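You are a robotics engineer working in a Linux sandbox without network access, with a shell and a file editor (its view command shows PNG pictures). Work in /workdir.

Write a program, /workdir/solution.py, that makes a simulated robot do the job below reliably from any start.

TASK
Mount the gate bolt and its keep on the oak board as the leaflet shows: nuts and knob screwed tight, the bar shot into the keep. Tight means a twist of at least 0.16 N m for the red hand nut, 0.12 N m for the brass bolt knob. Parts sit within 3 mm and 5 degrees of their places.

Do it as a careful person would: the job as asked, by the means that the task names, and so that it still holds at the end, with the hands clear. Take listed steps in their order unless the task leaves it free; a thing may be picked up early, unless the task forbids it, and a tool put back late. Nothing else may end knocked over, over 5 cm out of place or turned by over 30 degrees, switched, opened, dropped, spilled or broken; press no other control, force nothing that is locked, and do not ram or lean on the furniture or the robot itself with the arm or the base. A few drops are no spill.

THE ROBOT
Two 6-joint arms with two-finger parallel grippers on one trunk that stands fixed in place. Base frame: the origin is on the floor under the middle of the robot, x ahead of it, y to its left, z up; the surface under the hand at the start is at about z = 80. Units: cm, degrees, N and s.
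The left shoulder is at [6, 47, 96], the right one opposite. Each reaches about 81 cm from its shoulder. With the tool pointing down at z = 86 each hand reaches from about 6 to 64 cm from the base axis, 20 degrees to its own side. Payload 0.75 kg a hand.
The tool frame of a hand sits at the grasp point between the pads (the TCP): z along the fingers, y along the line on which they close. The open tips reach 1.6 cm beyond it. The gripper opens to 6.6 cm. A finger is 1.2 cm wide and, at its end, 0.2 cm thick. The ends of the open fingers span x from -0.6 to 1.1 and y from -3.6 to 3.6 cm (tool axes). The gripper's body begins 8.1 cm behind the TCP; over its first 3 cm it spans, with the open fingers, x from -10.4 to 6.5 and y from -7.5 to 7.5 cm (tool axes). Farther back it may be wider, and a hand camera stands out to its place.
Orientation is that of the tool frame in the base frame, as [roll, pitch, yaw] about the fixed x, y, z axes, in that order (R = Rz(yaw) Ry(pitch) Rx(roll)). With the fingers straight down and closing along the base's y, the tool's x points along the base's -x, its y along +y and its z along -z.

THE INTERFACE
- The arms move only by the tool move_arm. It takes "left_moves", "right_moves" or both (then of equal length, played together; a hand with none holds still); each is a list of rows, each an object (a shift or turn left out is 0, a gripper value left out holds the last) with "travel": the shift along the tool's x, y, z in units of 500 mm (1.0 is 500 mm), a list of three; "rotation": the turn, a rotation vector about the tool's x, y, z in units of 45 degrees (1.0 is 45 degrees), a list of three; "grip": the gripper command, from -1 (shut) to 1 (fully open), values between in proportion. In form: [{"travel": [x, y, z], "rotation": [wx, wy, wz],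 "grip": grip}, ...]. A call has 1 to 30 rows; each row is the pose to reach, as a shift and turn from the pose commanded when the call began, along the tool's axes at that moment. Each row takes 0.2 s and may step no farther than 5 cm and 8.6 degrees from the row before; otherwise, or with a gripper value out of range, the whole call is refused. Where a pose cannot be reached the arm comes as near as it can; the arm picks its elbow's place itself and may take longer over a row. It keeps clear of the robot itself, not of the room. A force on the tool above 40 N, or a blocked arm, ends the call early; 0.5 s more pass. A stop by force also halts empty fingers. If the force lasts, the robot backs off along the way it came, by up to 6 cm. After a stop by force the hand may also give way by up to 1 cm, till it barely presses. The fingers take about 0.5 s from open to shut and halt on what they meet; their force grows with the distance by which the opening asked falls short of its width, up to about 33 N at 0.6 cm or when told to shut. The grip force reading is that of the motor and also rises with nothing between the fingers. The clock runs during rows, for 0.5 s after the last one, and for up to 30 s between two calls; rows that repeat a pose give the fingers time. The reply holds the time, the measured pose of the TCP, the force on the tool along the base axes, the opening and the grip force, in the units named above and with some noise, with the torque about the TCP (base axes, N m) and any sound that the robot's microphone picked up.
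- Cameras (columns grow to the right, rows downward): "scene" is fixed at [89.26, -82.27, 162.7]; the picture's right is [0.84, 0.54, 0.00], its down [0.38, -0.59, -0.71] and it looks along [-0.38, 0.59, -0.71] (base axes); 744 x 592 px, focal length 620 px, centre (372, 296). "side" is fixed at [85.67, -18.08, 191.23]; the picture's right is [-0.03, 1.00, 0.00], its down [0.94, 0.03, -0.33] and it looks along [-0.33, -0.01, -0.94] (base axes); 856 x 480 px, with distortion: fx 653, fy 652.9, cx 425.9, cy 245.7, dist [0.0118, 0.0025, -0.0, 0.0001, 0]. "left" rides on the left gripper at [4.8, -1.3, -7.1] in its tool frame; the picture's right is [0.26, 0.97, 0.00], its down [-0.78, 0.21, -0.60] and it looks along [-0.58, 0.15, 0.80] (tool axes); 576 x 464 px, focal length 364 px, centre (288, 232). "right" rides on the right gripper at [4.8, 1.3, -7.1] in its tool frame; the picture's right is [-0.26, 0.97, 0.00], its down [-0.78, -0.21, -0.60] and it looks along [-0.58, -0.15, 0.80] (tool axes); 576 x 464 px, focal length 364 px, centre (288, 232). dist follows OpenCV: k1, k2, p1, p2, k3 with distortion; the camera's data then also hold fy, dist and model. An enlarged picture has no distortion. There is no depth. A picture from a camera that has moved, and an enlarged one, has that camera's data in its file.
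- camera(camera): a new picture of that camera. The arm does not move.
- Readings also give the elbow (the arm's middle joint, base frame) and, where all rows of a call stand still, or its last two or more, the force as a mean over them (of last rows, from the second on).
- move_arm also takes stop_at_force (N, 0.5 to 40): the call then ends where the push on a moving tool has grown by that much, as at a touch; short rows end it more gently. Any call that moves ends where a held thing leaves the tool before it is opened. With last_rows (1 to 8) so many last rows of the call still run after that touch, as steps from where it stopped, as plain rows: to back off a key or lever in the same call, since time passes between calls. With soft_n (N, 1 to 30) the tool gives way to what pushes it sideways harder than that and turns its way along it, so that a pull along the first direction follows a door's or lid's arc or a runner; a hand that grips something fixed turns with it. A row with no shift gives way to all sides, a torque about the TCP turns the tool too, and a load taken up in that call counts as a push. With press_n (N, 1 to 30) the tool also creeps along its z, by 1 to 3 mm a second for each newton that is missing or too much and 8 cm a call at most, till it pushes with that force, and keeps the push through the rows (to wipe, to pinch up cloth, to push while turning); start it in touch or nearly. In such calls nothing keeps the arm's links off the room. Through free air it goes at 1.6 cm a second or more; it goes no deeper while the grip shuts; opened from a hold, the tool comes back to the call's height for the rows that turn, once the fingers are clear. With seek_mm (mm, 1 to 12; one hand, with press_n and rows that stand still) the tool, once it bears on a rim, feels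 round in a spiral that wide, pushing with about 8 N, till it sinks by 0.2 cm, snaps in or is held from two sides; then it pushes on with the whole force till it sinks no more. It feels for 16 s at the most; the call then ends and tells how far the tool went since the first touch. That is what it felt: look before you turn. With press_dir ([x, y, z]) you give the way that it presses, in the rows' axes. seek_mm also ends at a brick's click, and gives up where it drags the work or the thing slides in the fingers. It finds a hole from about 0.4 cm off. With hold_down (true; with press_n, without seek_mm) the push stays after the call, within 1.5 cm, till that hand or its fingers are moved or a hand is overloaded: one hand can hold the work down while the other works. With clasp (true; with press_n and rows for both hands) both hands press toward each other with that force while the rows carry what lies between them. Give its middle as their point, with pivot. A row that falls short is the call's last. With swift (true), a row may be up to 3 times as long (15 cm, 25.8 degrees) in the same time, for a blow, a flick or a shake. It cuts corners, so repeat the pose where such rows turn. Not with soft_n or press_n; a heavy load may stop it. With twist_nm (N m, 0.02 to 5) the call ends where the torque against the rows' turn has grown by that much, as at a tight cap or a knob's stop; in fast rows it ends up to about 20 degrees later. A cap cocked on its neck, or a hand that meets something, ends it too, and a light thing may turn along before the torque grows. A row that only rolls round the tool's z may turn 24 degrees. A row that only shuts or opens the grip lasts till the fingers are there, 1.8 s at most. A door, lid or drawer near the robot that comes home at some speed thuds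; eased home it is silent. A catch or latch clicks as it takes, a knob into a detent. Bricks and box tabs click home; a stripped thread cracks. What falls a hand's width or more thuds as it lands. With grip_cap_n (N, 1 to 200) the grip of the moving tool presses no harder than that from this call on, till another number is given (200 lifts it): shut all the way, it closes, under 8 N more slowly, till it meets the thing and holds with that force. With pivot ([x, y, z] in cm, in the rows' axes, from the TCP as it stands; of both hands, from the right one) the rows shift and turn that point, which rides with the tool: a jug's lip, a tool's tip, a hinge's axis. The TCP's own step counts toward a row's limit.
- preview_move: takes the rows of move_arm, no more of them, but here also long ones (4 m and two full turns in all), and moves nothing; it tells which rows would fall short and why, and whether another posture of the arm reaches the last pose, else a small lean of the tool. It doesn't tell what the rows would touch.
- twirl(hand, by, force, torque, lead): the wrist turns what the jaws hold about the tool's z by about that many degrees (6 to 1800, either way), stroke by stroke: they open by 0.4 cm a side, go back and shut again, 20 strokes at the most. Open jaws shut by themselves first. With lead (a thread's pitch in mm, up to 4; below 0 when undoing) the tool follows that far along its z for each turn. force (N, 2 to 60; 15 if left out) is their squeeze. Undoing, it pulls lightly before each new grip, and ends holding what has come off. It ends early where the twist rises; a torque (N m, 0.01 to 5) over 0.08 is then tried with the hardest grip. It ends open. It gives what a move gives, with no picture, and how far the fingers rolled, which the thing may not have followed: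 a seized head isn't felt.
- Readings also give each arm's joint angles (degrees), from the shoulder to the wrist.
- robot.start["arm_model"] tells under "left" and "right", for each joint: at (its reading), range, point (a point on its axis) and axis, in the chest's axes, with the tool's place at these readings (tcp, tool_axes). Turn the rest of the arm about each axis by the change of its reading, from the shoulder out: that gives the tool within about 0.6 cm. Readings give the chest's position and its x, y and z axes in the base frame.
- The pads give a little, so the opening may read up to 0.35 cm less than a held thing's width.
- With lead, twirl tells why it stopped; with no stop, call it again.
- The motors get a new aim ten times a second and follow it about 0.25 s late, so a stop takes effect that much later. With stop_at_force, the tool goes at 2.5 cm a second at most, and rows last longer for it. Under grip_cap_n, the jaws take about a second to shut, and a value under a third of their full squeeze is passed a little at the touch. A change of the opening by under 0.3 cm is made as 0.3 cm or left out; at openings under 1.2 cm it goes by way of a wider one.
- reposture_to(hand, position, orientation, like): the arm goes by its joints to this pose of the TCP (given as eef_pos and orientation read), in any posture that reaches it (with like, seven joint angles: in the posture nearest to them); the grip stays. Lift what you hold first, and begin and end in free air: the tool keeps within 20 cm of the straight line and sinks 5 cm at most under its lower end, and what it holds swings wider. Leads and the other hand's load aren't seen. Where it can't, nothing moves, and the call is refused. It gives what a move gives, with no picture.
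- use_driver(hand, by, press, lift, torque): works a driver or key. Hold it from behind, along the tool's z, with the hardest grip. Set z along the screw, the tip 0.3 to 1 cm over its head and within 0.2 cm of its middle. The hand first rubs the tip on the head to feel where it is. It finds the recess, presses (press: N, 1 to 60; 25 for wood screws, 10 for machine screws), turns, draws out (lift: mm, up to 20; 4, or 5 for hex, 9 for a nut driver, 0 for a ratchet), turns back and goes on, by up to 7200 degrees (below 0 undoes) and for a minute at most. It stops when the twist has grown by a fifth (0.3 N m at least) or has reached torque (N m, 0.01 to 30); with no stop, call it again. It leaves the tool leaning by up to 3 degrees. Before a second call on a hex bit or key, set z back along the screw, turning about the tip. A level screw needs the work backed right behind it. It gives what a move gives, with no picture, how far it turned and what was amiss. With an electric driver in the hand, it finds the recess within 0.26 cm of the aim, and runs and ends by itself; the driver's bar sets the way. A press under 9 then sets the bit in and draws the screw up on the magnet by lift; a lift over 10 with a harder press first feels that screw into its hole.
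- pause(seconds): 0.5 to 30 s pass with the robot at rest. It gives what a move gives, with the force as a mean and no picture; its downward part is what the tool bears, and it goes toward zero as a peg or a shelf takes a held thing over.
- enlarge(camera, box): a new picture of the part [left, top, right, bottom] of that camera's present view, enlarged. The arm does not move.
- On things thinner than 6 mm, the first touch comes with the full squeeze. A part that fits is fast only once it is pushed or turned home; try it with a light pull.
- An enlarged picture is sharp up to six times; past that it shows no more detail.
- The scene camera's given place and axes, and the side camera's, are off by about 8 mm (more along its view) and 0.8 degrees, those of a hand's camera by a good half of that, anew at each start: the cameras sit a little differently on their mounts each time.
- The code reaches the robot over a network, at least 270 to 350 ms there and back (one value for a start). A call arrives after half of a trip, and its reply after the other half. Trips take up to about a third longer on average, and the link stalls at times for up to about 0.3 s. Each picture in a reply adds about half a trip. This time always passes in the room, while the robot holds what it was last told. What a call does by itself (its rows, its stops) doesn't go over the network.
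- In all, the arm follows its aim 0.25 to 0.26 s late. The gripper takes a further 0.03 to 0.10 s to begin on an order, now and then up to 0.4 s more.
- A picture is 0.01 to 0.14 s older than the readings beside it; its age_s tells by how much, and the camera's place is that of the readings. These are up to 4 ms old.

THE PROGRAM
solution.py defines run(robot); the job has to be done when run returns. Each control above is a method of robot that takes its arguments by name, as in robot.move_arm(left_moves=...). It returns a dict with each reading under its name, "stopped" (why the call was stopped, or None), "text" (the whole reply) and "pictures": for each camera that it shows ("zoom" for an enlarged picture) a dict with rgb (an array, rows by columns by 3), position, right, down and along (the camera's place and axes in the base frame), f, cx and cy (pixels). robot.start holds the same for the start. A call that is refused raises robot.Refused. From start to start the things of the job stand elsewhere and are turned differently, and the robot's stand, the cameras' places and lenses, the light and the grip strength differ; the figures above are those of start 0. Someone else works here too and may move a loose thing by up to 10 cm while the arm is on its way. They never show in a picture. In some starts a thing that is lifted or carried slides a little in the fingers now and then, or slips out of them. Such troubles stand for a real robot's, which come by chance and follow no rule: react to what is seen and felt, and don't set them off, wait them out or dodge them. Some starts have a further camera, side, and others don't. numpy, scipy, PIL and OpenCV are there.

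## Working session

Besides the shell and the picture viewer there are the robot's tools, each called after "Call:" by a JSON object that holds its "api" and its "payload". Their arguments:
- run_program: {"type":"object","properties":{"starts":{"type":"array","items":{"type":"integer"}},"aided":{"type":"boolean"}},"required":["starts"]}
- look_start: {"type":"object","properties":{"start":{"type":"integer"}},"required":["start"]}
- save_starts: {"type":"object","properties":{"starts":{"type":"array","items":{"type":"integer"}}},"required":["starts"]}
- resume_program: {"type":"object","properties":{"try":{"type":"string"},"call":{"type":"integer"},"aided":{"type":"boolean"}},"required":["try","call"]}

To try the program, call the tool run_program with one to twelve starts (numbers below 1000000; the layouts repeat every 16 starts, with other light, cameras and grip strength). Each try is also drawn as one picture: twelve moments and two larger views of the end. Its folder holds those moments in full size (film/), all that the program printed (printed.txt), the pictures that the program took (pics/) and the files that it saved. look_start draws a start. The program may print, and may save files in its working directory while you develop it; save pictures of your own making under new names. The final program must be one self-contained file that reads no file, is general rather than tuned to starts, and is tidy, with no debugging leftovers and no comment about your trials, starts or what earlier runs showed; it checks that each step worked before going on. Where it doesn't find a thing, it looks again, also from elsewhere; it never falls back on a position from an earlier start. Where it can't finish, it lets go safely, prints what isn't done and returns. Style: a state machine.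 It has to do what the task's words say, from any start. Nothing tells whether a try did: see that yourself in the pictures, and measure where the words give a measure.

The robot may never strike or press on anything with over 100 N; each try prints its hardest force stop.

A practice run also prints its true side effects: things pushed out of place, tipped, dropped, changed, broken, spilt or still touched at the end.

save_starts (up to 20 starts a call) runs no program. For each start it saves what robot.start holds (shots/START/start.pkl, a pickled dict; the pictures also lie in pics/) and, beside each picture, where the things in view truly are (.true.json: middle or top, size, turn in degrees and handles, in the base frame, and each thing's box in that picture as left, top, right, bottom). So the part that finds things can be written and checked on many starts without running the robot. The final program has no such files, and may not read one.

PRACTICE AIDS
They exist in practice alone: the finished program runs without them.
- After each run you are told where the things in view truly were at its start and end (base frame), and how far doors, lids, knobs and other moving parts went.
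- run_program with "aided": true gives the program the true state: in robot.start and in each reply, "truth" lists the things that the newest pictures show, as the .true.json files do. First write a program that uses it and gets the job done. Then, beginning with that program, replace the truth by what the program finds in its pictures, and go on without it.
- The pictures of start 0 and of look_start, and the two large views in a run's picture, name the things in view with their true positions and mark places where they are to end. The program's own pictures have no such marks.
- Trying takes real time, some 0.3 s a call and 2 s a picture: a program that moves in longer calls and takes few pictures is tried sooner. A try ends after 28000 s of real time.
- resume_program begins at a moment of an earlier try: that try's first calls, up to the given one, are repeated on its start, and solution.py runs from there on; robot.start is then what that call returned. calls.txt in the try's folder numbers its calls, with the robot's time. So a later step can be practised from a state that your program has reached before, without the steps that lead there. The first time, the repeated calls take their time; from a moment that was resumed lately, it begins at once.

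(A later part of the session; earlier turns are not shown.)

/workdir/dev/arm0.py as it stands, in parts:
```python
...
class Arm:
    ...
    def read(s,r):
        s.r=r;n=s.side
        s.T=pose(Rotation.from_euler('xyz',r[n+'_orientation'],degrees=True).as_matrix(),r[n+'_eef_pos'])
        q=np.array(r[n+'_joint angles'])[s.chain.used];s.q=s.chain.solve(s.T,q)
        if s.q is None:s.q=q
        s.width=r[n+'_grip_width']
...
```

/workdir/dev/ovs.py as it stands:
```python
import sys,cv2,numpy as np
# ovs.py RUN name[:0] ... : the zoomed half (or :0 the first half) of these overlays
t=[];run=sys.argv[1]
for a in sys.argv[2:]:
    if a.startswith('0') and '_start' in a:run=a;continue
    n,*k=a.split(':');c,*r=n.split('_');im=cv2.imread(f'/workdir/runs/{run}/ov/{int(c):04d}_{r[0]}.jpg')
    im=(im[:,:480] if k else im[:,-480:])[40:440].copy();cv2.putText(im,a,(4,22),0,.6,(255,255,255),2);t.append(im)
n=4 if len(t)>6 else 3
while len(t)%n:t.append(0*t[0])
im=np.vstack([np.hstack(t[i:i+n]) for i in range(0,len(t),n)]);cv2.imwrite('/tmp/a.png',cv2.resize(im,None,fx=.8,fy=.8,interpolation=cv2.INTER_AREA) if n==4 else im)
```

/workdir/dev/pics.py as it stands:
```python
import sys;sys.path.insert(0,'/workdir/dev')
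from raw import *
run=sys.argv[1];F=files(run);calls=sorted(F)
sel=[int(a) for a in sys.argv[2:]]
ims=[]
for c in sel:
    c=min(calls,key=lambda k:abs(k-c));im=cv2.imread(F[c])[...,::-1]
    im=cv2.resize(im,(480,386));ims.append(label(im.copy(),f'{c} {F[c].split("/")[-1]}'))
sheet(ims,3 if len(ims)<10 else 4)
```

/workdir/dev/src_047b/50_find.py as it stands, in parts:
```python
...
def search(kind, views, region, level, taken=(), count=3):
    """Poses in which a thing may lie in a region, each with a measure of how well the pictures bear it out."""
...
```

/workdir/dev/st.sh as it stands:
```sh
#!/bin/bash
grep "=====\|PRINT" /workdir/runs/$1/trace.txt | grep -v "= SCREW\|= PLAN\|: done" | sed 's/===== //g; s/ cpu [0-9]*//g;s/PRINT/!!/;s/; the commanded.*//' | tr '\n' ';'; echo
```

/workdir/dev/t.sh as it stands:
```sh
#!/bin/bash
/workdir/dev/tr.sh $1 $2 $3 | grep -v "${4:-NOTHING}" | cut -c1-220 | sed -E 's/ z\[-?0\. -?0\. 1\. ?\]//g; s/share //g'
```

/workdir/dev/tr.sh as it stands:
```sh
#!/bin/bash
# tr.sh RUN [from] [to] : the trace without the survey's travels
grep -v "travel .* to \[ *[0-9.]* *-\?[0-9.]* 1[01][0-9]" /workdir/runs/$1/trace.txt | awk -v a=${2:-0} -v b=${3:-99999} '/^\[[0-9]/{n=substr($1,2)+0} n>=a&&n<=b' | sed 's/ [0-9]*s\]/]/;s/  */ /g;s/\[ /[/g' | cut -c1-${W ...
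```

```bash
cd /workdir; dev/t.sh 047_start103 686 702 | head -40; dev/t.sh 047_start103 744 777 "settle" | head -50;  dev/t.sh 047_start103 834 865 "settle" | head -50
```

```text
[688] sight_oak 0.71 d[0.01 -0.02 -0.07] [0.37 0.07 -0.69] [36.06 -9.8 83.45] z[-0.01 -0.01 1. ] yaw-92.1
[688] ===== PLAN bar cpu 104
[688] better_berth None
[688] fetch left give cost 16.6 thing [25.66 36.4 82. ] z[0.95 -0.32 0. ] yaw71.1 spot [34. 8. 81.55]
[688] ===== PICK bar cpu 109
[690] travel left to [24.34 32.59 89.21] lean 11 miss [-0.06 -0.24 -0.02] q [46. -11. 137. -12. 59. -56.]
[691] identify bar 0.82 d[-0.19 -0.64 0.23] [-0.07 -0.18 1.06]
[697] settle 0.104 miss [-0.1 0. -0.04 -0.02 0.22 0.16]
[698] STOP stopped in row 6 (left hand): the force on the tool passed its limit at 51 N (the readings are from after the stop); the commanded pose is now the measured one
[698] close_in miss [-0.09 0.19 -0.78 0.2 0.77 0.01] w3.17
[698] grasp 0.55 d[0.34 -0.03 -0.04] [-0.01 -0.27 0.03] w3.17
[698] PRINT bar, pick: the left arm stopped in row 6 (left hand): the force on the tool passed its limit at 51 N (the readings are from after the stop); the commanded pos
[698] ===== RECOVER bar cpu 109
[702] ===== SURVEY bar cpu 110
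[744] measure_joints 337 [array([1.2 , 0.58, -1.04, -2.14, -1.81, 1.58]), array([1.25, 0.12, 0.08, -5.02, -1. , -1.11])]
[744] survey missed [] oak [35.9 -9.78 83.66] z[0.01 -0. 1. ] yaw-91.9 
 bar [25.76 36.37 81.54] z[0.95 -0.31 0. ] yaw71.6 
 knob [21.63 -2.6 80.96] z[0.88 0.48 -0. ] yaw-151.1
[744] ===== PLAN bar cpu 134
[744] better_berth None
[744] fetch left give cost 16.4 thing [25.76 36.37 81.54] z[0.95 -0.31 0. ] yaw71.6 spot [32. 9. 81.55]
[744] ===== PICK bar cpu 139
[745] travel left to [25.79 36.46 88.56] lean 14 miss [0.06 0.01 0.36] q [39. -10. 139. -15. 57. -60.]
[746] identify bar 0.89 d[-0.12 0.18 0.02] [-0.08 -0.59 0.84]
[752] close_in miss [0.03 -0.01 -0.04 -0.11 -0.23 0.11] w1.25
[752] grasp 0.77 d[-0.51 -0.14 0.01] [-0.06 -0.08 -0.26] w1.25
[754] sight_held 0.69 d[-0.35 -0.18 0.04] [-0.14 0.47 1.8 ] w1.25 nominal [-3.68 0.04 0.53]
[754] ===== RELAY bar cpu 140
[755] travel left to [29.84 6.27 85.85] lean 12 miss [-0.16 -0.17 0.35] q [54. 29. 90. 14. 59. 98.]
[756] sight_held 0.63 d[0.1 -0.09 0.11] [-0.09 0.2 1.64] w1.25 nominal [-2.53 0.04 1.07]
[761] ===== PLAN bar cpu 142
[761] better_berth None
[761] fetch right give cost 10.9 thing [31.98 8.79 81.45] z[-0.78 0.62 -0. ] yaw-128.7 spot None
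[761] ===== PICK bar cpu 147
[763] travel right to [29.66 5.92 88.64] lean 14 miss [-0.25 0.35 1.39] q [67. 43. 61. -4. 65. 17.]
[764] identify bar 0.78 d[0.33 -0.19 -0.11] [0.1 0.21 -0.02]
[770] close_in miss [-0.08 -0.06 0.15 0.58 -0.2 -0.01] w1.25
[770] grasp 0.65 d[-0.27 0.11 0.03] [0.03 -0.07 -0.39] w1.25
[772] sight_held 0.80 d[-0.55 0.16 0.02] [0.06 0.28 -0.52] w1.25 nominal [-2.15 -0. 1.68]
[772] ===== HAND_OVER bar cpu 148
[773] STOP stopped in row 4 (right hand): the held thing left the tool; the commanded pose is now the measured one
[773] travel right to [34. -4. 91.] lean 45 miss [3.25 -6.65 2.81] q [60. 38. 69. 11. 63. -3.]
[773] PRINT bar, hand_over: the right arm stopped in row 4 (right hand): the held thing left the tool; the commanded pose is now the measured one
[773] ===== RECOVER bar cpu 148
[777] ===== SURVEY bar cpu 148
[834] sight_held 0.72 d[0.81 0.16 -0.01] [0.01 0.47 0.98] w1.25 nominal [2.57 -0.01 1.05]
[834] ===== RELAY bar cpu 176
[835] travel left to [28.45 3.98 85.67] lean 1 miss [-0.18 -0.04 -0.07] q [62. 33. 81. 2. 66. -118.]
[836] sight_held 0.72 d[0.77 0.08 -0.01] [-0. 0.55 0.63] w1.25 nominal [2.6 -0.02 0.98]
[840] ===== PLAN bar cpu 177
[840] better_berth None
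[840] fetch right give cost 10.3 thing [31.02 3.83 81.76] z[0.01 -1. 0.01] yaw0.6 spot None
[840] ===== PICK bar cpu 182
[844] travel right to [26.66 3.82 88.77] lean 14 miss [0.46 0.03 1.14] q [73. 42. 62. -14. 73. -104.]
[845] identify bar 0.95 d[0.19 -0.83 0.72] [0.01 -2.04 0.44]
[860] close_in miss [-0.02 -0.25 -0.59 -0.66 0.71 -0.17] w1.25
[860] grasp 0.71 d[0.31 -0.2 -0. ] [-0. -0.01 -0.1 ] w1.25
[862] sight_held 0.80 d[0.23 0.06 0. ] [-0.05 0.21 0.67] w1.25 nominal [2.47 -0.04 2.63]
[862] ===== HAND_OVER bar cpu 183
[863] STOP stopped in row 5 (right hand): the held thing left the tool; the commanded pose is now the measured one
[863] travel right to [34. 4. 91.] lean 45 miss [5.75 3.9 -1.94] q [68. 33. 67. -9. 77. -83.]
[863] PRINT bar, hand_over: the right arm stopped in row 5 (right hand): the held thing left the tool; the commanded pose is now the measured one
[863] ===== RECOVER bar cpu 183
```

```bash
cd /workdir; awk '$1>=690 && $1<=700' runs/047_start103/moves.txt | cut -c1-200; awk '$1>=845 && $1<=862' runs/047_start103/moves.txt | cut -c1-200; ls runs/047_start103/ov | awk -F_ '$1>=688 && $1<=865' | tr '\n' ' '
```

```text
690 1399.4 l rows20 p[23.35, 32.49, 89.14] F[1.0, -0.8, 3.9] M[0.12, 0.22, 0.08] w3.65 f0.0
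692 1401.0 l rows1 p[23.35, 32.53, 89.09] F[-1.7, 1.5, 1.4] M[-0.03, -0.08, -0.02] w3.24 f0.0
693 1403.0 l rows6 p[23.71, 32.78, 84.91] F[0.5, 0.4, 3.9] M[0.13, 0.19, 0.05] w3.24 f0.1
695 1406.0 l rows6 p[23.88, 32.95, 83.24] F[-0.1, 0.4, 8.6] M[0.08, 0.09, 0.08] w3.22 f0.1
696 1407.7 l rows4 p[23.87, 32.95, 83.23] F[0.9, 1.2, 7.6] M[-0.08, -0.11, 0.07] w3.24 f0.0
697 1409.3 l rows4 p[23.87, 32.96, 83.23] F[-1.6, 2.7, 11.1] M[0.11, -0.15, -0.01] w3.24 f0.0
698 1411.2 l rows6 p[23.92, 32.96, 83.19] F[-4.7, 2.3, 9.1] M[-0.21, -0.33, -0.12] w3.17 f0.0
699 1412.2 r rows1 p[13.84, -31.3, 113.02] F[1.4, 1.6, 3.7] M[-0.14, 0.1, 0.0] w6.58 f0.0
700 1413.9 r rows4 p[13.84, -31.3, 113.01] F[0.9, 1.0, 1.8] M[-0.09, 0.14, -0.01] w6.58 f0.0
846 1743.9 r rows1 p[26.38, 2.6, 87.52] F[-4.5, -12.4, 0.3] M[0.07, -0.02, 0.01] w3.19 f0.1
847 1746.1 r rows6 p[27.61, 1.89, 83.72] F[0.1, 2.9, 3.4] M[-0.2, 0.17, -0.09] w3.19 f0.1
849 1748.8 r rows5 p[27.84, 1.88, 82.3] F[1.5, 6.2, 9.6] M[-0.06, 0.14, -0.01] w3.12 f0.1
850 1750.4 r rows4 p[27.84, 1.87, 82.29] F[1.6, 6.8, 7.6] M[-0.11, 0.08, -0.02] w3.14 f0.1
851 1752.0 r rows4 p[27.84, 1.87, 82.29] F[-1.8, -0.3, 7.9] M[-0.01, 0.02, -0.02] w3.14 f0.0
852 1753.7 r rows4 p[27.84, 1.86, 82.3] F[-4.8, -10.6, 4.4] M[0.37, -0.01, 0.09] w3.19 f0.1
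853 1755.3 r rows4 p[27.92, 1.88, 82.32] F[-3.0, -6.8, 4.9] M[0.33, -0.05, 0.05] w3.17 f0.1
854 1757.1 r rows5 p[28.0, 1.97, 82.29] F[-2.9, -4.4, 11.9] M[-0.07, -0.01, 0.01] w3.14 f0.1
855 1758.7 r rows4 p[28.05, 2.07, 82.3] F[-1.2, 4.0, 11.7] M[-0.07, 0.11, 0.0] w3.12 f0.0
856 1760.4 r rows4 p[28.05, 2.05, 82.3] F[-0.7, 4.1, 11.8] M[0.07, -0.04, 0.11] w3.17 f0.0
857 1762.0 r rows4 p[28.05, 2.05, 82.29] F[-0.2, 4.6, 13.8] M[-0.02, -0.01, -0.01] w3.14 f0.1
858 1763.7 r rows4 p[28.05, 2.04, 82.3] F[-3.8, -6.1, 12.6] M[0.34, -0.07, 0.09] w3.17 f0.0
859 1765.3 r rows4 p[28.05, 2.05, 82.3] F[0.1, 6.0, 16.3] M[0.08, 0.07, -0.02] w3.17 f0.1
860 1766.6 r rows1 p[28.15, 2.06, 82.28] F[-1.9, 1.3, 14.1] M[0.16, 0.0, 0.11] w1.25 f33.0
861 1768.8 r rows7 p[28.52, 1.46, 83.9] F[0.1, 2.4, -8.4] M[0.23, -0.06, 0.07] w1.25 f32.8
0688_oak.jpg 0691_first.jpg 0698_grasp.jpg 0746_first.jpg 0752_grasp.jpg 0754_held.jpg 0756_held.jpg 0764_first.jpg 0770_grasp.jpg 0772_held.jpg 0821_first.jpg 0832_grasp.jpg 0834_held.jpg 0836_held.jpg 0845_first.jpg 0860_grasp.jpg 0862_held.jpg 
```

```bash
cd /workdir; dev/t.sh 047_start97 893 975 "settle\|sight_marks\|sight_oak" | head -60; dev/t.sh 047_start97 1057 1125 "settle\|sight_marks\|sight_oak" | head -50; dev/st.sh 047_start97 | tr ';' '\n' | awk -F'[][ ]' '$2>1150' | tr '\n' ';'
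```

```text
[893] ===== PLAN knob cpu 201
[893] better_berth None
[893] fetch left give cost 9.5 thing [32.19 1.6 81.96] z[0.1 -0.99 0.05] yaw-84.1 spot None
[893] ===== PICK knob cpu 203
[895] travel left to [32.36 -0.03 89.26] lean 3 miss [0.02 -0.26 1.12] q [60. 40. 63. 1. 75. -24.]
[896] identify knob 0.61 d[-0.2 -0.44 0.13] [-0.03 4.62 0.01]
[903] close_in miss [-0.17 0.08 -0.28 -0.05 0.27 0.06] w1.01
[903] grasp 0.53 d[0.19 0.01 0.09] [0.27 -2.88 -0. ] w1.01
[905] sight_held 0.68 d[-0.2 0.03 0.01] [0.09 1.43 -0. ] w1.01 nominal [2.12 0.03 1.28]
[905] ===== HAND_OVER knob cpu 203
[906] travel left to [34. -4. 91.] lean 45 miss [-0.11 -0.13 -0.3 ] q [48. 38. 73. 49. 59. -60.]
[907] sight_held 0.77 d[-0.06 0.02 -0.03] [-0.02 0.66 -0.01] w1.01 nominal [2.15 0.02 1.23]
[908] travel right to [34.7 -11.84 95.66] lean 53 miss [-0.49 0.56 0.3 ] q [32. 10. 115. 67. 49. -5.]
[909] identify knob 0.73 d[0.2 -0.32 0.26] [-0.14 -0.03 -0. ]
[916] close_in miss [0.08 -0.11 0.05 -0.2 -0.22 0.1 ] w2.38
[916] grasp 0.63 d[-0. 0.07 -0.2 ] [0.16 0.14 -0. ] w2.38
[920] sight_held 0.87 d[-0.22 0.77 -0.07] [10.51 1.4 -0. ] w2.38 nominal [0.62 -0.09 5.11]
[920] ===== SEAT knob cpu 204
[921] travel right to [33.95 -25.98 92.64] lean 6 miss [0.21 0.02 -0.08] q [34. 3. 113. 7. 63. -63.]
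[923] refit bar 0.90 d[0.02 0.02 -0.01] [0. -0. 0.17] [-0.3 0.01 0.96] yaw-0.1
[925] sight_held 0.89 d[-0.21 0.68 0.08] [8.99 1.2 -0.3 ] w2.38 nominal [0.64 -0.09 5.07]
[935] sight_held 0.90 d[-0.22 0.71 0.07] [9.31 1.3 -0.33] w2.38 nominal [0.55 -0.01 5.1 ]
[937] sight_held 0.88 d[-0.22 0.68 0.09] [8.59 1.23 -0.12] w2.38 nominal [0.46 -0.01 5.11]
[937] lower -0.2 part-goal [-0.01 0.22 0.92 1.44 -0.14 0.05] entry 0.72
[939] travel right to [33.69 -25.93 92.61] lean 3 miss [0.25 -0.18 0.19] q [38. 5. 110. 0. 68. -163.]
[941] refit bar 0.56 d[-0.16 -0.02 0. ] [0. -0. 0.08] [-0.6 -0.01 0.98] yaw0.1
[943] sight_held 0.91 d[-0.29 1.19 0.25] [18.03 2.7 -0.26] w2.38 nominal [0.42 -0.04 5.13]
[949] sight_held 0.87 d[-0.23 0.68 0.09] [8.32 1.29 -0.15] w2.38 nominal [0.1 -0.01 5.16]
[951] sight_held 0.89 d[-0.24 0.67 0.15] [9.19 1.5 -0.09] w2.38 nominal [0.01 -0. 5.15]
[951] lower -0.21 part-goal [-0.21 0.13 0.93 -0.14 0.93 -0.19] entry 0.72
[953] travel right to [31. -26.63 92.65] lean 3 miss [-0. -0.18 -0.14] q [40. -3. 119. -2. 60. -159.]
[955] refit bar 0.85 d[-0. -0. 0.02] [0. 0. 0.02] [-0.6 -0.01 1.01] yaw0.1
[957] sight_held 0.86 d[-0.23 1.11 0.15] [14.35 2.4 -0.14] w2.38 nominal [-1.78 0.04 4.57]
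[967] sight_held 0.78 d[-0.25 1.78 0.39] [23.89 3.23 -0.02] w2.38 nominal [-3.52 -0.06 2.18]
[967] lower -0.7 part-goal [-2.76 -1.24 1.42 -14.34 40.02 -0.86] entry 0.72
[968] PRINT knob, seat: the knob has tipped in the fingers
[968] ===== RECOVER knob cpu 213
[973] travel right to [32.28 -1. 86.4 ] lean 40 miss [0.13 0.31 0.85] q [74. 36. 86. -47. 57. 100.]
[974] sight_held 0.85 d[0.1 -0.99 0.29] [-13.8 -2.78 0.31] w2.38 nominal [-3.51 0. 2.4 ]
[1057] sight_held 0.67 d[0.03 0.03 0.01] [-0.11 -1.62 -0.02] w1.01 nominal [1.94 0.03 1.15]
[1057] ===== HAND_OVER knob cpu 238
[1058] travel left to [34. -4. 91.] lean 45 miss [-0.02 -0.02 -0.01] q [48. 38. 73. 49. 59. -59.]
[1059] sight_held 0.74 d[-0.06 0.02 -0.03] [-0.13 0.34 -0.01] w1.01 nominal [1.97 0.02 1.09]
[1060] travel right to [35.1 -11.74 95.78] lean 54 miss [0.04 0.11 0.06] q [32. 11. 112. 66. 53. -45.]
[1061] identify knob 0.71 d[0.32 -0.36 0.35] [-0.99 -0.25 0. ]
[1070] close_in miss [-0.07 -0.02 -0.02 -0.7 -0.08 -0.41] w2.38
[1070] grasp 0.63 d[-0. 0.03 -0.17] [-0.42 -0.4 -0. ] w2.38
[1074] sight_held 0.84 d[-0.64 0.43 -0.06] [6.99 7.91 -0.01] w2.38 nominal [0.74 -0.19 5.29]
[1074] ===== SEAT knob cpu 239
[1075] travel right to [33.88 -25.66 92.82] lean 7 miss [0.1 0.01 -0.07] q [34. 4. 112. 8. 65. -64.]
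[1077] refit bar 0.88 d[0.01 -0. -0. ] [0. -0. 0.25] [-0.59 -0.01 1. ] yaw0.3
[1079] sight_held 0.89 d[-0.56 0.36 0.17] [6.33 7.11 -0.51] w2.38 nominal [0.75 -0.18 5.26]
[1089] sight_held 0.89 d[-0.58 0.36 0.12] [6.24 7.07 -0.5 ] w2.38 nominal [0.66 -0.06 5.3 ]
[1091] sight_held 0.85 d[1.13 -0.85 0.29] [-13.39 -18.28 0.58] w2.38 nominal [0.56 -0.06 5.31]
[1091] lower -0.21 part-goal [-0.04 0.15 0.93 1.45 -0.15 -0.02] entry 0.72
[1093] travel right to [33.38 -25.66 92.8 ] lean 4 miss [0.09 -0.15 0.05] q [39. 5. 110. -1. 69. -162.]
[1095] refit bar 0.56 d[-0.06 -0.01 -0. ] [-0. -0. -0.12] [-0.82 -0.02 1.03] yaw0.1
[1097] sight_held 0.90 d[-0.75 0.5 0.19] [8.7 10.17 -0.34] w2.38 nominal [0.52 -0.1 5.35]
[1104] sight_held 0.87 d[-0.54 0.3 0.17] [5.26 6.17 -0.27] w2.38 nominal [0.26 -0.03 5.36]
[1106] sight_held 0.90 d[-0.86 0.57 0.27] [10.09 11.92 -0.25] w2.38 nominal [0.26 -0.03 5.35]
[1106] lower -0.22 part-goal [-0.17 0.01 0.94 0.26 -0.03 0.25] entry 0.72
[1108] travel right to [30.87 -26.44 92.85] lean 1 miss [0.17 -0.13 -0.08] q [40. -2. 118. -1. 63. -161.]
[1110] refit bar 0.87 d[0. -0. 0.02] [0. 0. -0.01] [-0.82 -0.02 1.04] yaw0.1
[1112] sight_held 0.92 d[-0.74 0.59 0.13] [7.17 8.07 -0.17] w2.38 nominal [-1.67 0.02 4.76]
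[1122] sight_held 0.57 d[-0.22 0.14 0.18] [-1.13 -1.52 0.02] w2.38 nominal [-1.74 0.02 4.88]
[1122] lower 0.57 part-goal [-0.27 -0.23 0.15 0.06 -1.9 -0.24] entry 0.72
[1123] PRINT knob, seat: the knob has tipped in the fingers
[1123] ===== RECOVER knob cpu 253
[1176 2344s] PICK knob;[1191 2396s] RELAY knob;[1198 2413s] PICK knob;[1214 2443s] HAND_OVER knob;[1230 2474s] SEAT knob;[1320 2682s] TIGHTEN knob;[1352 2738s] TIGHTEN knob;[1367 2769s] INSPECT knob;[1372 2779s] SLIDE knob;[1383 2803s] INSPECT knob;
```

```bash
cd /workdir; python - <<'E'
import glob,re
for f in sorted(glob.glob('runs/04[2-7]_*/trace.txt')):
    st=None;out=[]
    for l in open(f):
        m=re.search(r'===== (\w+) (.*) cpu',l)
        if m:st=(m[1],m[2])
        if st==('SEAT','knob'):
            if ' lower ' in l:out.append(l.split()[2])
            if 'start_thread' in l or 'is_fast' in l:out.append(' '.join(l.split()[1:3]))
            if 'PRINT' in l:out.append('!!')
    if out:print(f.split('/')[1],' '.join(out).replace('is_fast','f').replace('start_thread','s'))
E
echo; python - <<'E'
import glob,re,collections
R=collections.defaultdict(list)
for f in sorted(glob.glob('/workdir/runs/04[2-7]_*/trace.txt')):
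    st=None;last=None
    for l in open(f):
        m=re.search(r'===== (\w+) (.*) cpu',l)
        if m:st=(m[1],m[2])
        if st and st[0]=='SEAT' and st[1].startswith('nut'):
            if ' lower ' in l:
                if last is not None:R['untried'].append(last)
                last=float(l.split()[2])
            if 'is_fast' in l:R[l.split()[2]].append(last);last=None
for k,v in R.items():print(k,len(v),sorted(v)[:12],sorted(v)[-8:])
E
```

```text
042_start69 lower 2094s] f
042_start75 lower 2235s] f
042_start76 lower lower !! lower lower lower lower 2570s] f lower !! lower 2817s] f
042_start79 lower 1807s] f
042_start81 lower 1445s] f
042_start82 lower lower 2148s] f
042_start84 lower 2198s] f
042_start88 lower 2196s] f
042_start89 lower lower lower 2246s] f
046_start108 lower 1837s] f
046_start86 lower 1856s] f
046_start87 lower 1804s] f
047_start102 lower 1616s] f
047_start103 lower 2277s] f
047_start76 lower 1800s] f
047_start91 lower 1722s] f
047_start92 lower 1740s] f
047_start95 lower 1440s] f
047_start97 lower lower lower !! lower lower lower !! lower lower 2536s] f
047_start99 lower 1926s] f
Traceback (most recent call last):
  File "<stdin>", line 11, in <module>
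ValueError: could not convert string to float: 'lower'
```

```bash
cd /workdir; python - <<'E'
import glob,re
for f in sorted(glob.glob('runs/04[5-7]_*/trace.txt')):
    out=[];n=0
    for l in open(f):
        if 'choose_watcher' in l:
            out.append('W:'+(re.search(r'(scene|side|None)',l) or ['?'])[0]+' '+l.split()[2]);n=0
        if 'watch_bar' in l:n+=1
        if ' feed ' in l:
            p=l.split();out.append(f'g{p[4]}:{n}{"!" if p[2]=="FAIL" else ""}');n=0
        if 'PRINT bar,' in l:out.append('!!')
        if '= SHOOT' in l:out.append('S')
        if '= LOOSEN' in l:out.append('L')
    if out:print(f.split('/')[1],' '.join(out))
E
python dev/ovs.py 047_start96 $(ls runs/047_start96/ov | awk -F_ '$1>=813 && $1<=850' | sed 's/.jpg//' | head -12 | tr '\n' ' ')
```

```text
046_start108 W:scene choose_watcher ggate:2 S W:scene choose_watcher ggate:2 ggate:2 S
046_start86 W:scene choose_watcher ggate:2 S W:scene choose_watcher ggate:2 S S
046_start87 W:side choose_watcher ggate:2 S W:side choose_watcher ggate:2 ggate:2 L S
047_start102 W:scene choose_watcher ggate:2 S W:scene choose_watcher ggate:2 S S
047_start103 !! !! !! W:scene choose_watcher ggate:2 S W:scene choose_watcher ggate:2 ggate:2 L S
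047_start76 W:scene choose_watcher ggate:2 S W:scene choose_watcher ggate:2 ggate:2 S
047_start91 W:scene choose_watcher ggate:2 S W:scene choose_watcher ggate:2 S S
047_start92 W:scene choose_watcher ggate:2 S W:scene choose_watcher ggate:2 ggate:2 S
047_start95 W:scene choose_watcher ggate:2 S W:scene choose_watcher ggate:2 ggate:2 S
047_start96 W:scene choose_watcher ggate:2 S W:scene choose_watcher ggate:8 ggate:1 !! S !! !! S !! !! !! !! !!
047_start97 W:scene choose_watcher ggate:2 S W:scene choose_watcher ggate:2 S S
047_start99 W:scene choose_watcher ggate:2 S W:scene choose_watcher ggate:2 ggate:2 S
```

View /tmp/a.png

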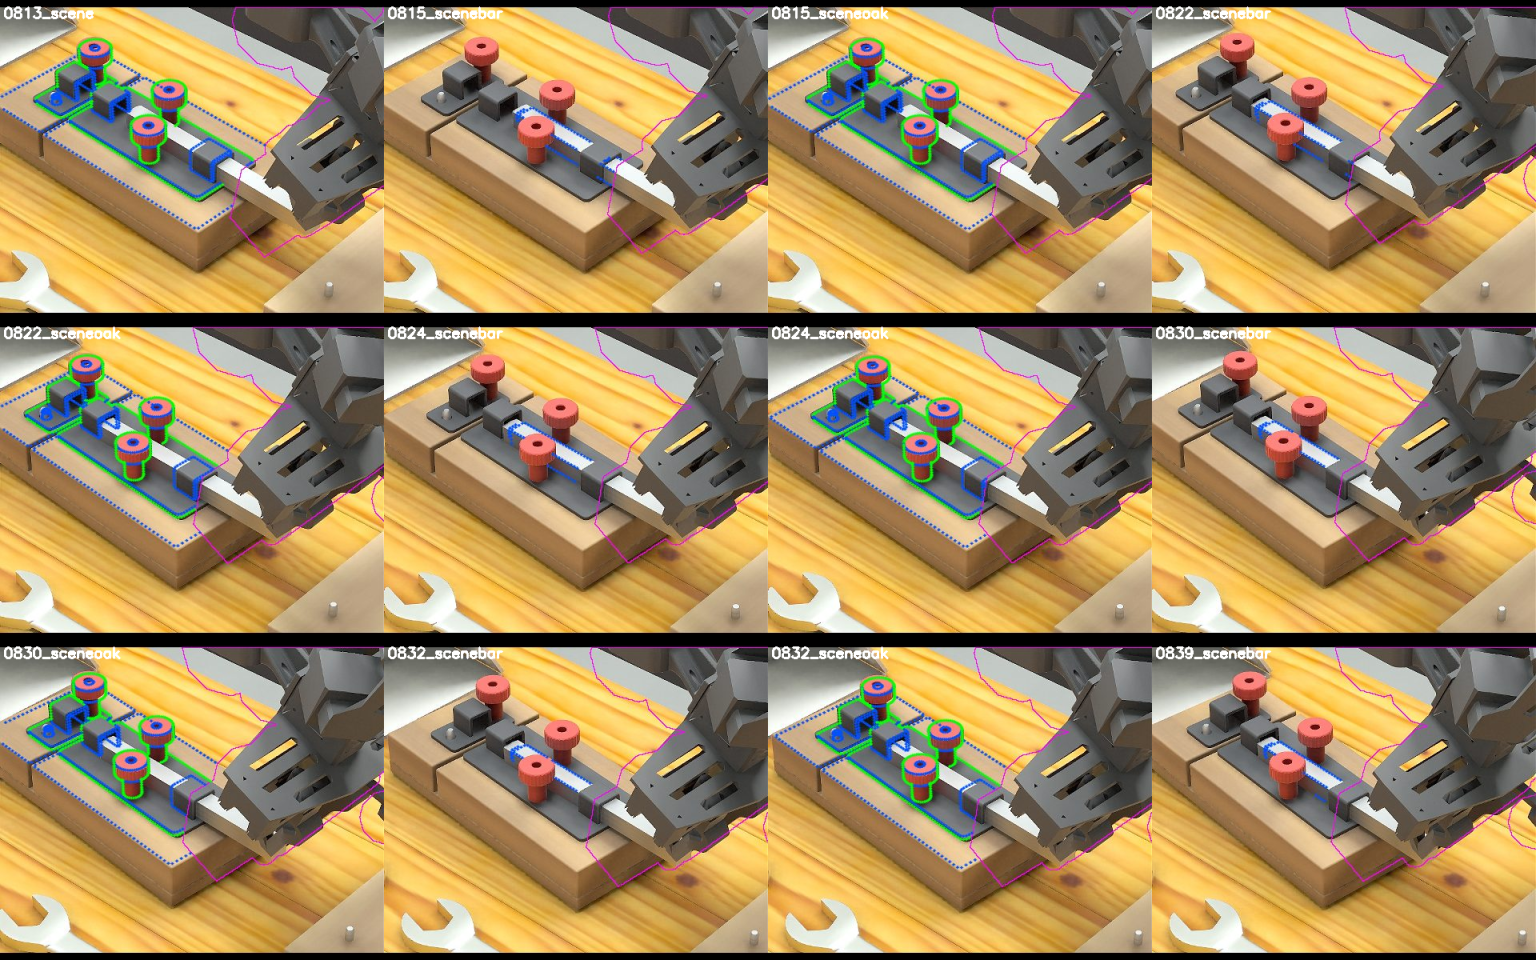

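```bash
cd /workdir; python - <<'E'
import glob,re,collections
R=collections.defaultdict(list)
for f in sorted(glob.glob('runs/04[2-7]_*/trace.txt')):
    st=None;out=[];last=None
    for l in open(f):
        m=re.search(r'===== (\w+) (.*) cpu',l)
        if m:st=(m[1],m[2])
        lo=re.search(r' lower (\S+)',l);fa=re.search(r' is_fast (\S+)',l)
        if st==('SEAT','knob'):
            if lo:out.append(lo[1])
            if fa:out.append(fa[1])
            if 'PRINT' in l:out.append('!!')
        elif st and st[0]=='SEAT' and st[1].startswith('nut'):
            if lo:
                if last is not None:R['untried'].append(last)
                last=float(lo[1])
            if fa:R[fa[1]].append(last);last=None
    if out:print(f.split('/')[1],' '.join(out))
for k,v in R.items():print(k,len(v),sorted(v)[:12],sorted(v)[-8:])
E
python dev/pics.py 047_start103 691 694 746 749 845 848
```

```text
042_start69 -0.04 True
042_start75 -0.13 True
042_start76 -0.38 -0.27 !! -0.26 -0.26 -0.33 -0.19 False -0.2 !! -0.12 True
042_start79 -0.13 True
042_start81 -0.06 True
042_start82 0.31 -0.13 True
042_start84 -0.17 True
042_start88 -0.1 True
042_start89 -0.27 -0.3 -0.14 True
046_start108 -0.11 True
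046_start86 -0.07 True
046_start87 -0.12 True
047_start102 -0.13 True
047_start103 -0.09 True
047_start76 -0.17 True
047_start91 -0.11 True
047_start92 -0.08 True
047_start95 -0.18 True
047_start97 -0.2 -0.21 -0.7 !! -0.21 -0.22 0.57 !! -0.22 -0.19 True
047_start99 -0.04 True
True 64 [-0.06, 0.07, 0.1, 0.12, 0.13, 0.15, 0.15, 0.16, 0.16, 0.17, 0.18, 0.18] [0.32, 0.32, 0.32, 0.32, 0.32, 0.33, 0.34, 0.35]
False 6 [-0.09, -0.05, -0.02, -0.01, 0.01, 0.05] [-0.09, -0.05, -0.02, -0.01, 0.01, 0.05]
```

View /tmp/a.png

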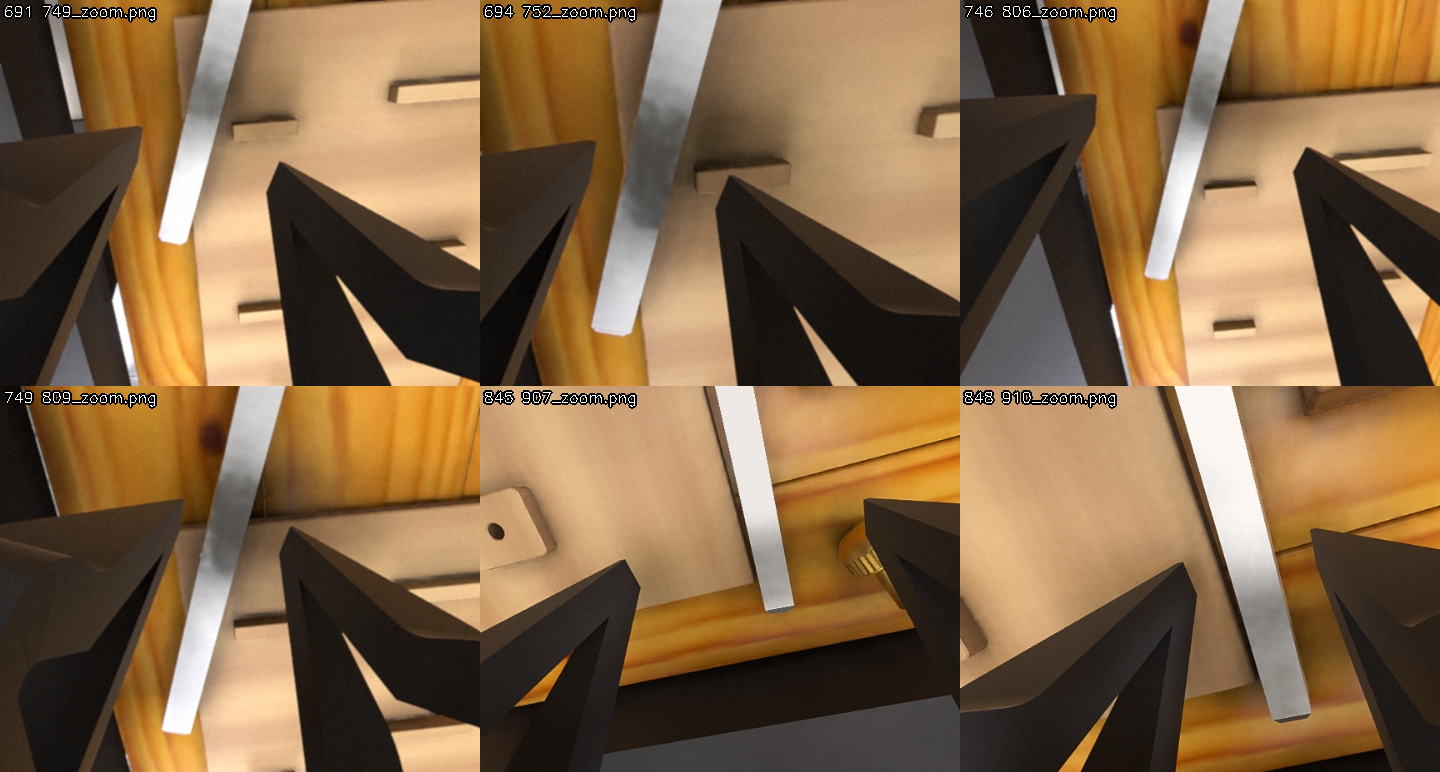

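```bash
cd /workdir; python - <<'E'
import glob,re,collections
import numpy as np
for f in sorted(glob.glob('runs/04[2-7]_*/trace.txt')):
    st=None
    L=open(f).read().split('\n')
    for i,l in enumerate(L):
        m=re.search(r'===== (\w+) (.*) cpu',l)
        if m:st=(m[1],m[2])
        c=re.search(r'close_in miss \[([^\]]*)\] (\S+)',l)
        if c:
            v=np.array(c[1].split(),float)
            if np.linalg.norm(v[:3])>0.38:
                nxt=next((x for x in L[i:i+25] if 'PRINT' in x and ': done' not in x),'')
                print(f.split('/')[1],l.split()[0],st,v[:3],c[2],nxt[20:110])
E
sed -n 1,200p dev/src/20_shape.py | sed -n '/^def fitting/,/^def /p;/^def hand_balls/,/^def /p'; grep -n "^def \|^class \|^[A-Z_, ]* = " dev/src/20_shape.py dev/src/10_geo.py | cut -c1-170
```

```text
042_start69 [276 ('TIGHTEN', 'nut 1') [-0.06  0.03  0.5 ] w2.29 
042_start69 [537 ('PICK', 'nut 2') [0.17 0.18 0.32] w2.31 
042_start71 [489 ('TIGHTEN', 'nut 1') [0.02 0.04 0.39] w2.28  1, tighten: the nut is tight but stands 0.3 cm too high
042_start75 [762 ('SCREW', 'nut 3') [-0.24 -0.07 -0.32] w2.27 
042_start76 [253 ('SCREW', 'nut 1') [0.11 0.14 0.55] w2.28 
042_start76 [504 ('RESTORE', 'nut 1') [-0.16 -0.08  0.37] w2.24 
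042_start76 [1452 ('TIGHTEN', 'knob') [0.08 0.03 0.41] w2.38 nob, tighten: the knob is tight but stands 0.3 cm too high
042_start79 [607 ('PICK', 'nut 3') [0.15 0.25 0.29] w1.18 
042_start81 [762 ('SCREW', 'knob') [-0.07 -0.1  -0.41] w2.39 ob, tighten: the knob is tight but stands 0.3 cm too high
042_start82 [284 ('SCREW', 'nut 1') [0.15 0.24 0.27] w2.26  1, screw: the right arm stopped in row 3 (right hand): the held thing left the tool; the 
042_start82 [949 ('SHOOT', 'bar') [ 0.13 -0.09 -0.37] w1.26 
042_start84 [528 ('SCREW', 'nut 3') [-0.24 -0.07 -0.29] w2.24 
042_start84 [643 ('HAND_OVER', 'bar') [ 0.61 -0.14  0.52] w0.0 r, hand_over: the right hand closed to 0.0 cm, not on 1.3 cm
042_start84 [725 ('HAND_OVER', 'bar') [-0.26  0.28 -0.67] w0.0 r, hand_over: the right hand closed to 0.0 cm, not on 1.3 cm
042_start84 [892 ('PICK', 'knob') [-0.14 -0.11 -0.34] w0.99 
042_start88 [249 ('SCREW', 'nut 1') [0.09 0.17 0.34] w2.27 
042_start88 [367 ('TIGHTEN', 'nut 1') [0.07 0.11 0.44] w2.27 
042_start89 [438 ('SCREW', 'nut 1') [0.19 0.19 0.27] w2.26 
043_start79 [1303 ('TIGHTEN', 'knob') [-0.05  0.03  0.45] w2.38 
046_start81 [173 ('PICK', 'keep') [-0.12 -0.04 -0.4 ] w1.93 
046_start86 [113 ('PICK', 'keep') [-0.09  0.24  0.3 ] w1.92 
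046_start86 [358 ('SCREW', 'nut 2') [ 0.02  0.03 -0.41] w2.25 
046_start86 [907 ('SCREW', 'knob') [-0.27 -0.2  -0.33] w2.38 
046_start87 [709 ('LOOSEN', 'bar') [ 11.24  10.6  -20.7 ] w0.0 t 3, loosen: the nut is not felt on its thread
047_start103 [698 ('PICK', 'bar') [-0.09  0.19 -0.78] w3.17 r, pick: the left arm stopped in row 6 (left hand): the force on the tool passed its limit
047_start103 [860 ('PICK', 'bar') [-0.02 -0.25 -0.59] w1.25 r, hand_over: the right arm stopped in row 5 (right hand): the held thing left the tool; t
047_start76 [719 ('TIGHTEN', 'nut 3') [0.1  0.07 0.37] w2.24 
047_start76 [931 ('SCREW', 'knob') [0.03 0.05 0.44] w2.41 
047_start85 [60 ('PICK', 'bolt plate') [-0.17  0.14 -0.32] w1.96 
047_start91 [675 ('PICK', 'bar') [-0.53  0.09 -0.31] w1.24 
047_start92 [322 ('TIGHTEN', 'nut 1') [0.07 0.   0.47] w2.23 
047_start96 [561 ('SCREW', 'nut 3') [-0.19 -0.08 -0.34] w2.23 
047_start97 [166 ('PICK', 'keep') [-0.16  0.06  0.37] w1.91 p, relay: the left arm cannot reach that far
047_start97 [713 ('SCREW', 'nut 3') [-0.1   0.02 -0.37] w2.27 
047_start97 [1348 ('SCREW', 'knob') [ 0.35  0.31 -0.04] w2.41 
def fitting(half, guides, holes):
    """The bolt plate or the keep: a sheet with holes, under square guides that run along x."""
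    s = Shape(0.25)
    s.prism(rounded(half, 2.9, 0.4), 0, SHEET, BLACK, weights=(0.7, 1.0))
    s.solid([-half + 0.05, -2.85, 0], [half - 0.05, 2.85, SHEET])
    o, i, top, roof = GUIDE_OUT, GUIDE_IN, GUIDE_TOP, GUIDE_TOP - GUIDE_OUT + GUIDE_IN
    arch = [(i, SHEET), (o, SHEET), (o, top - 0.2), (o - 0.06, top - 0.06), (o - 0.2, top), (0.2 - o, top),
            (0.06 - o, top - 0.06), (-o, top - 0.2), (-o, SHEET), (-i, SHEET), (-i, roof), (i, roof)]
    for x in guides:
        s.prism(arch, x - 1, x + 1, BLACK, axes=(1, 2, 0))
        s.solid([x - 1, 0.05 - o, roof], [x + 1, o - 0.05, top])
        s.solid([x - 1, i, 0], [x + 1, o, top - 0.1])
        s.solid([x - 1, -o, 0], [x + 1, -i, top - 0.1])
    for x, y in holes:
        s.ring(np.array([x, y, SHEET]), HOLE_R, (0, 1), (-1, 0), ANY, 1.2)
        s.ring(np.array([x, y, 0]), HOLE_R, (0, -1), (-1, 0), ANY, 1.2)
    return s


OAK_TOP, STUD_TOP, PLATE_X, KEEP_X = 3.6, 1.2, -2.0, 6.7
STUDS = [(PLATE_X - 1, 2), (PLATE_X + 1, -2), (KEEP_X, -2)]
TRAY_STANDS = [((x - a, y - b, 0), (x + a, y + b, 0.85)) for x, y, a, b in (
    (-12, -4.8, 0.35, 1.5), (-2, -4.8, 0.35, 1.5), (-13, 3.1, 0.35, 2.6), (-5, 3.1, 0.35, 2.6), (6.9, -3.3, 1.7, 1.5),
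    (2.5, 5, 0.25, 0.25), (8.25, 5, 0.25, 0.25), (14, 5, 0.25, 0.25))]
LEAFLET_PANEL, LEAFLET_SLOPE = 30.0, rot(-28 * X)


def stud(s, xy, top=STUD_TOP, weight=2.0):
dev/src/20_shape.py:6:ANY, BLACK, RED, STEEL = range(4)
dev/src/20_shape.py:7:SIGHT_LINE = np.r_[0.1:1:0.1, 1:4.5:0.2][:, None]
dev/src/20_shape.py:8:MIX = np.array([[0, 0, 0], [-1, 0, 0.6], [1, -2, 1], [-0.35, 0, 1]], float)
dev/src/20_shape.py:11:class Shape:
dev/src/20_shape.py:30:        A = np.eye(3)[list(axes)]
dev/src/20_shape.py:87:                    B = np.array([[np.cos(t), np.sin(t), 0], [0, 0, 1]])
dev/src/20_shape.py:107:class Group:
dev/src/20_shape.py:128:def rounded(a, b, r):
dev/src/20_shape.py:134:SHEET, GUIDE_TOP, GUIDE_OUT, GUIDE_IN, HOLE_R = 0.3, 2.0, 0.97, 0.73, 0.36
dev/src/20_shape.py:137:def fitting(half, guides, holes):
dev/src/20_shape.py:156:OAK_TOP, STUD_TOP, PLATE_X, KEEP_X = 3.6, 1.2, -2.0, 6.7
dev/src/20_shape.py:157:STUDS = [(PLATE_X - 1, 2), (PLATE_X + 1, -2), (KEEP_X, -2)]
dev/src/20_shape.py:158:TRAY_STANDS = [((x - a, y - b, 0), (x + a, y + b, 0.85)) for x, y, a, b in (
dev/src/20_shape.py:161:LEAFLET_PANEL, LEAFLET_SLOPE = 30.0, rot(-28 * X)
dev/src/20_shape.py:164:def stud(s, xy, top=STUD_TOP, weight=2.0):
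dev/src/20_shape.py:168:def oak_board():
dev/src/20_shape.py:182:def hand_nut():
dev/src/20_shape.py:189:def knob():
dev/src/20_shape.py:196:def steel_bar(hole):
dev/src/20_shape.py:200:        R = rot([90 * k, 0, 0])
dev/src/20_shape.py:214:def parts_board():
dev/src/20_shape.py:222:def leaflet():
dev/src/20_shape.py:234:def candidates(view, uv, normal, kind, span):
dev/src/20_shape.py:254:def edge_points(shape, T, view):
dev/src/20_shape.py:256:    W = apply(T, P)
dev/src/20_shape.py:267:NUDGES = [nudged(np.eye(4), 1e-3 * e) for e in np.eye(6)]
dev/src/20_shape.py:270:def fit(sights, T, sigma, spans, prior=None, frame=np.eye(4)):
dev/src/20_shape.py:278:    A = np.block([[R.T, np.radians(np.cross(p, R.T))], [np.zeros((3, 3)), R.T]]) / np.asarray(sigma)[:, None]
dev/src/20_shape.py:289:            J = np.stack([((view.project(apply(T @ step, P)) - uv) * normal).sum(1) * 1e3 for step in NUDGES], 1)
dev/src/20_shape.py:303:            H = J.T @ (J * w[:, None]) + stiff
dev/src/20_shape.py:305:        T = nudged(T, x)
dev/src/20_shape.py:311:def surest(fits):
dev/src/20_shape.py:315:FINGER_TIP = 1.6
dev/src/20_shape.py:316:PAD = np.array([0.33, 0, FINGER_TIP])  # midway between the fingertips, in the tool's frame
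dev/src/20_shape.py:319:def finger_corners(side, width, length):
dev/src/20_shape.py:326:def fingers(width):
dev/src/20_shape.py:338:def hand_balls(opening, sign, lengths=(0.45, 1.1, 2, 3.2, 4.5, 6)):
dev/src/20_shape.py:347:def placed(T, balls):
dev/src/20_shape.py:351:def apart(a, b):
dev/src/10_geo.py:18:TABLE = 80.0
dev/src/10_geo.py:19:X, Y, Z = np.eye(3)
dev/src/10_geo.py:24:def rot(vector):
dev/src/10_geo.py:28:def rotvec(R):
dev/src/10_geo.py:32:def unit(v):
dev/src/10_geo.py:36:def angle(a, b):
dev/src/10_geo.py:40:def angle_about(axis, a, b):
dev/src/10_geo.py:44:def swing(a, b):
dev/src/10_geo.py:50:def ramp(x, low, high):
dev/src/10_geo.py:54:def pose(R=None, p=(0, 0, 0)):
dev/src/10_geo.py:55:    T = np.eye(4)
dev/src/10_geo.py:62:def shift(*p):
dev/src/10_geo.py:66:def turn(vector):
dev/src/10_geo.py:70:def inv(T):
dev/src/10_geo.py:74:def apply(T, P):
dev/src/10_geo.py:78:def nudged(T, x):
dev/src/10_geo.py:82:def difference(A, B):
dev/src/10_geo.py:87:def between(A, B, t):
dev/src/10_geo.py:92:def flat(T, like):
dev/src/10_geo.py:94:    D = inv(like) @ T
dev/src/10_geo.py:98:def squared_up(columns):
dev/src/10_geo.py:103:DOWN = turn(180 * Y)
dev/src/10_geo.py:106:def pointing_down(p, yaw=0.0):
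dev/src/10_geo.py:111:class View:
dev/src/10_geo.py:134:        Q = (np.asarray(P, float) - self.T[:3, 3]) @ self.T[:3, :3]
dev/src/10_geo.py:145:        P = np.asarray(P, float)
```

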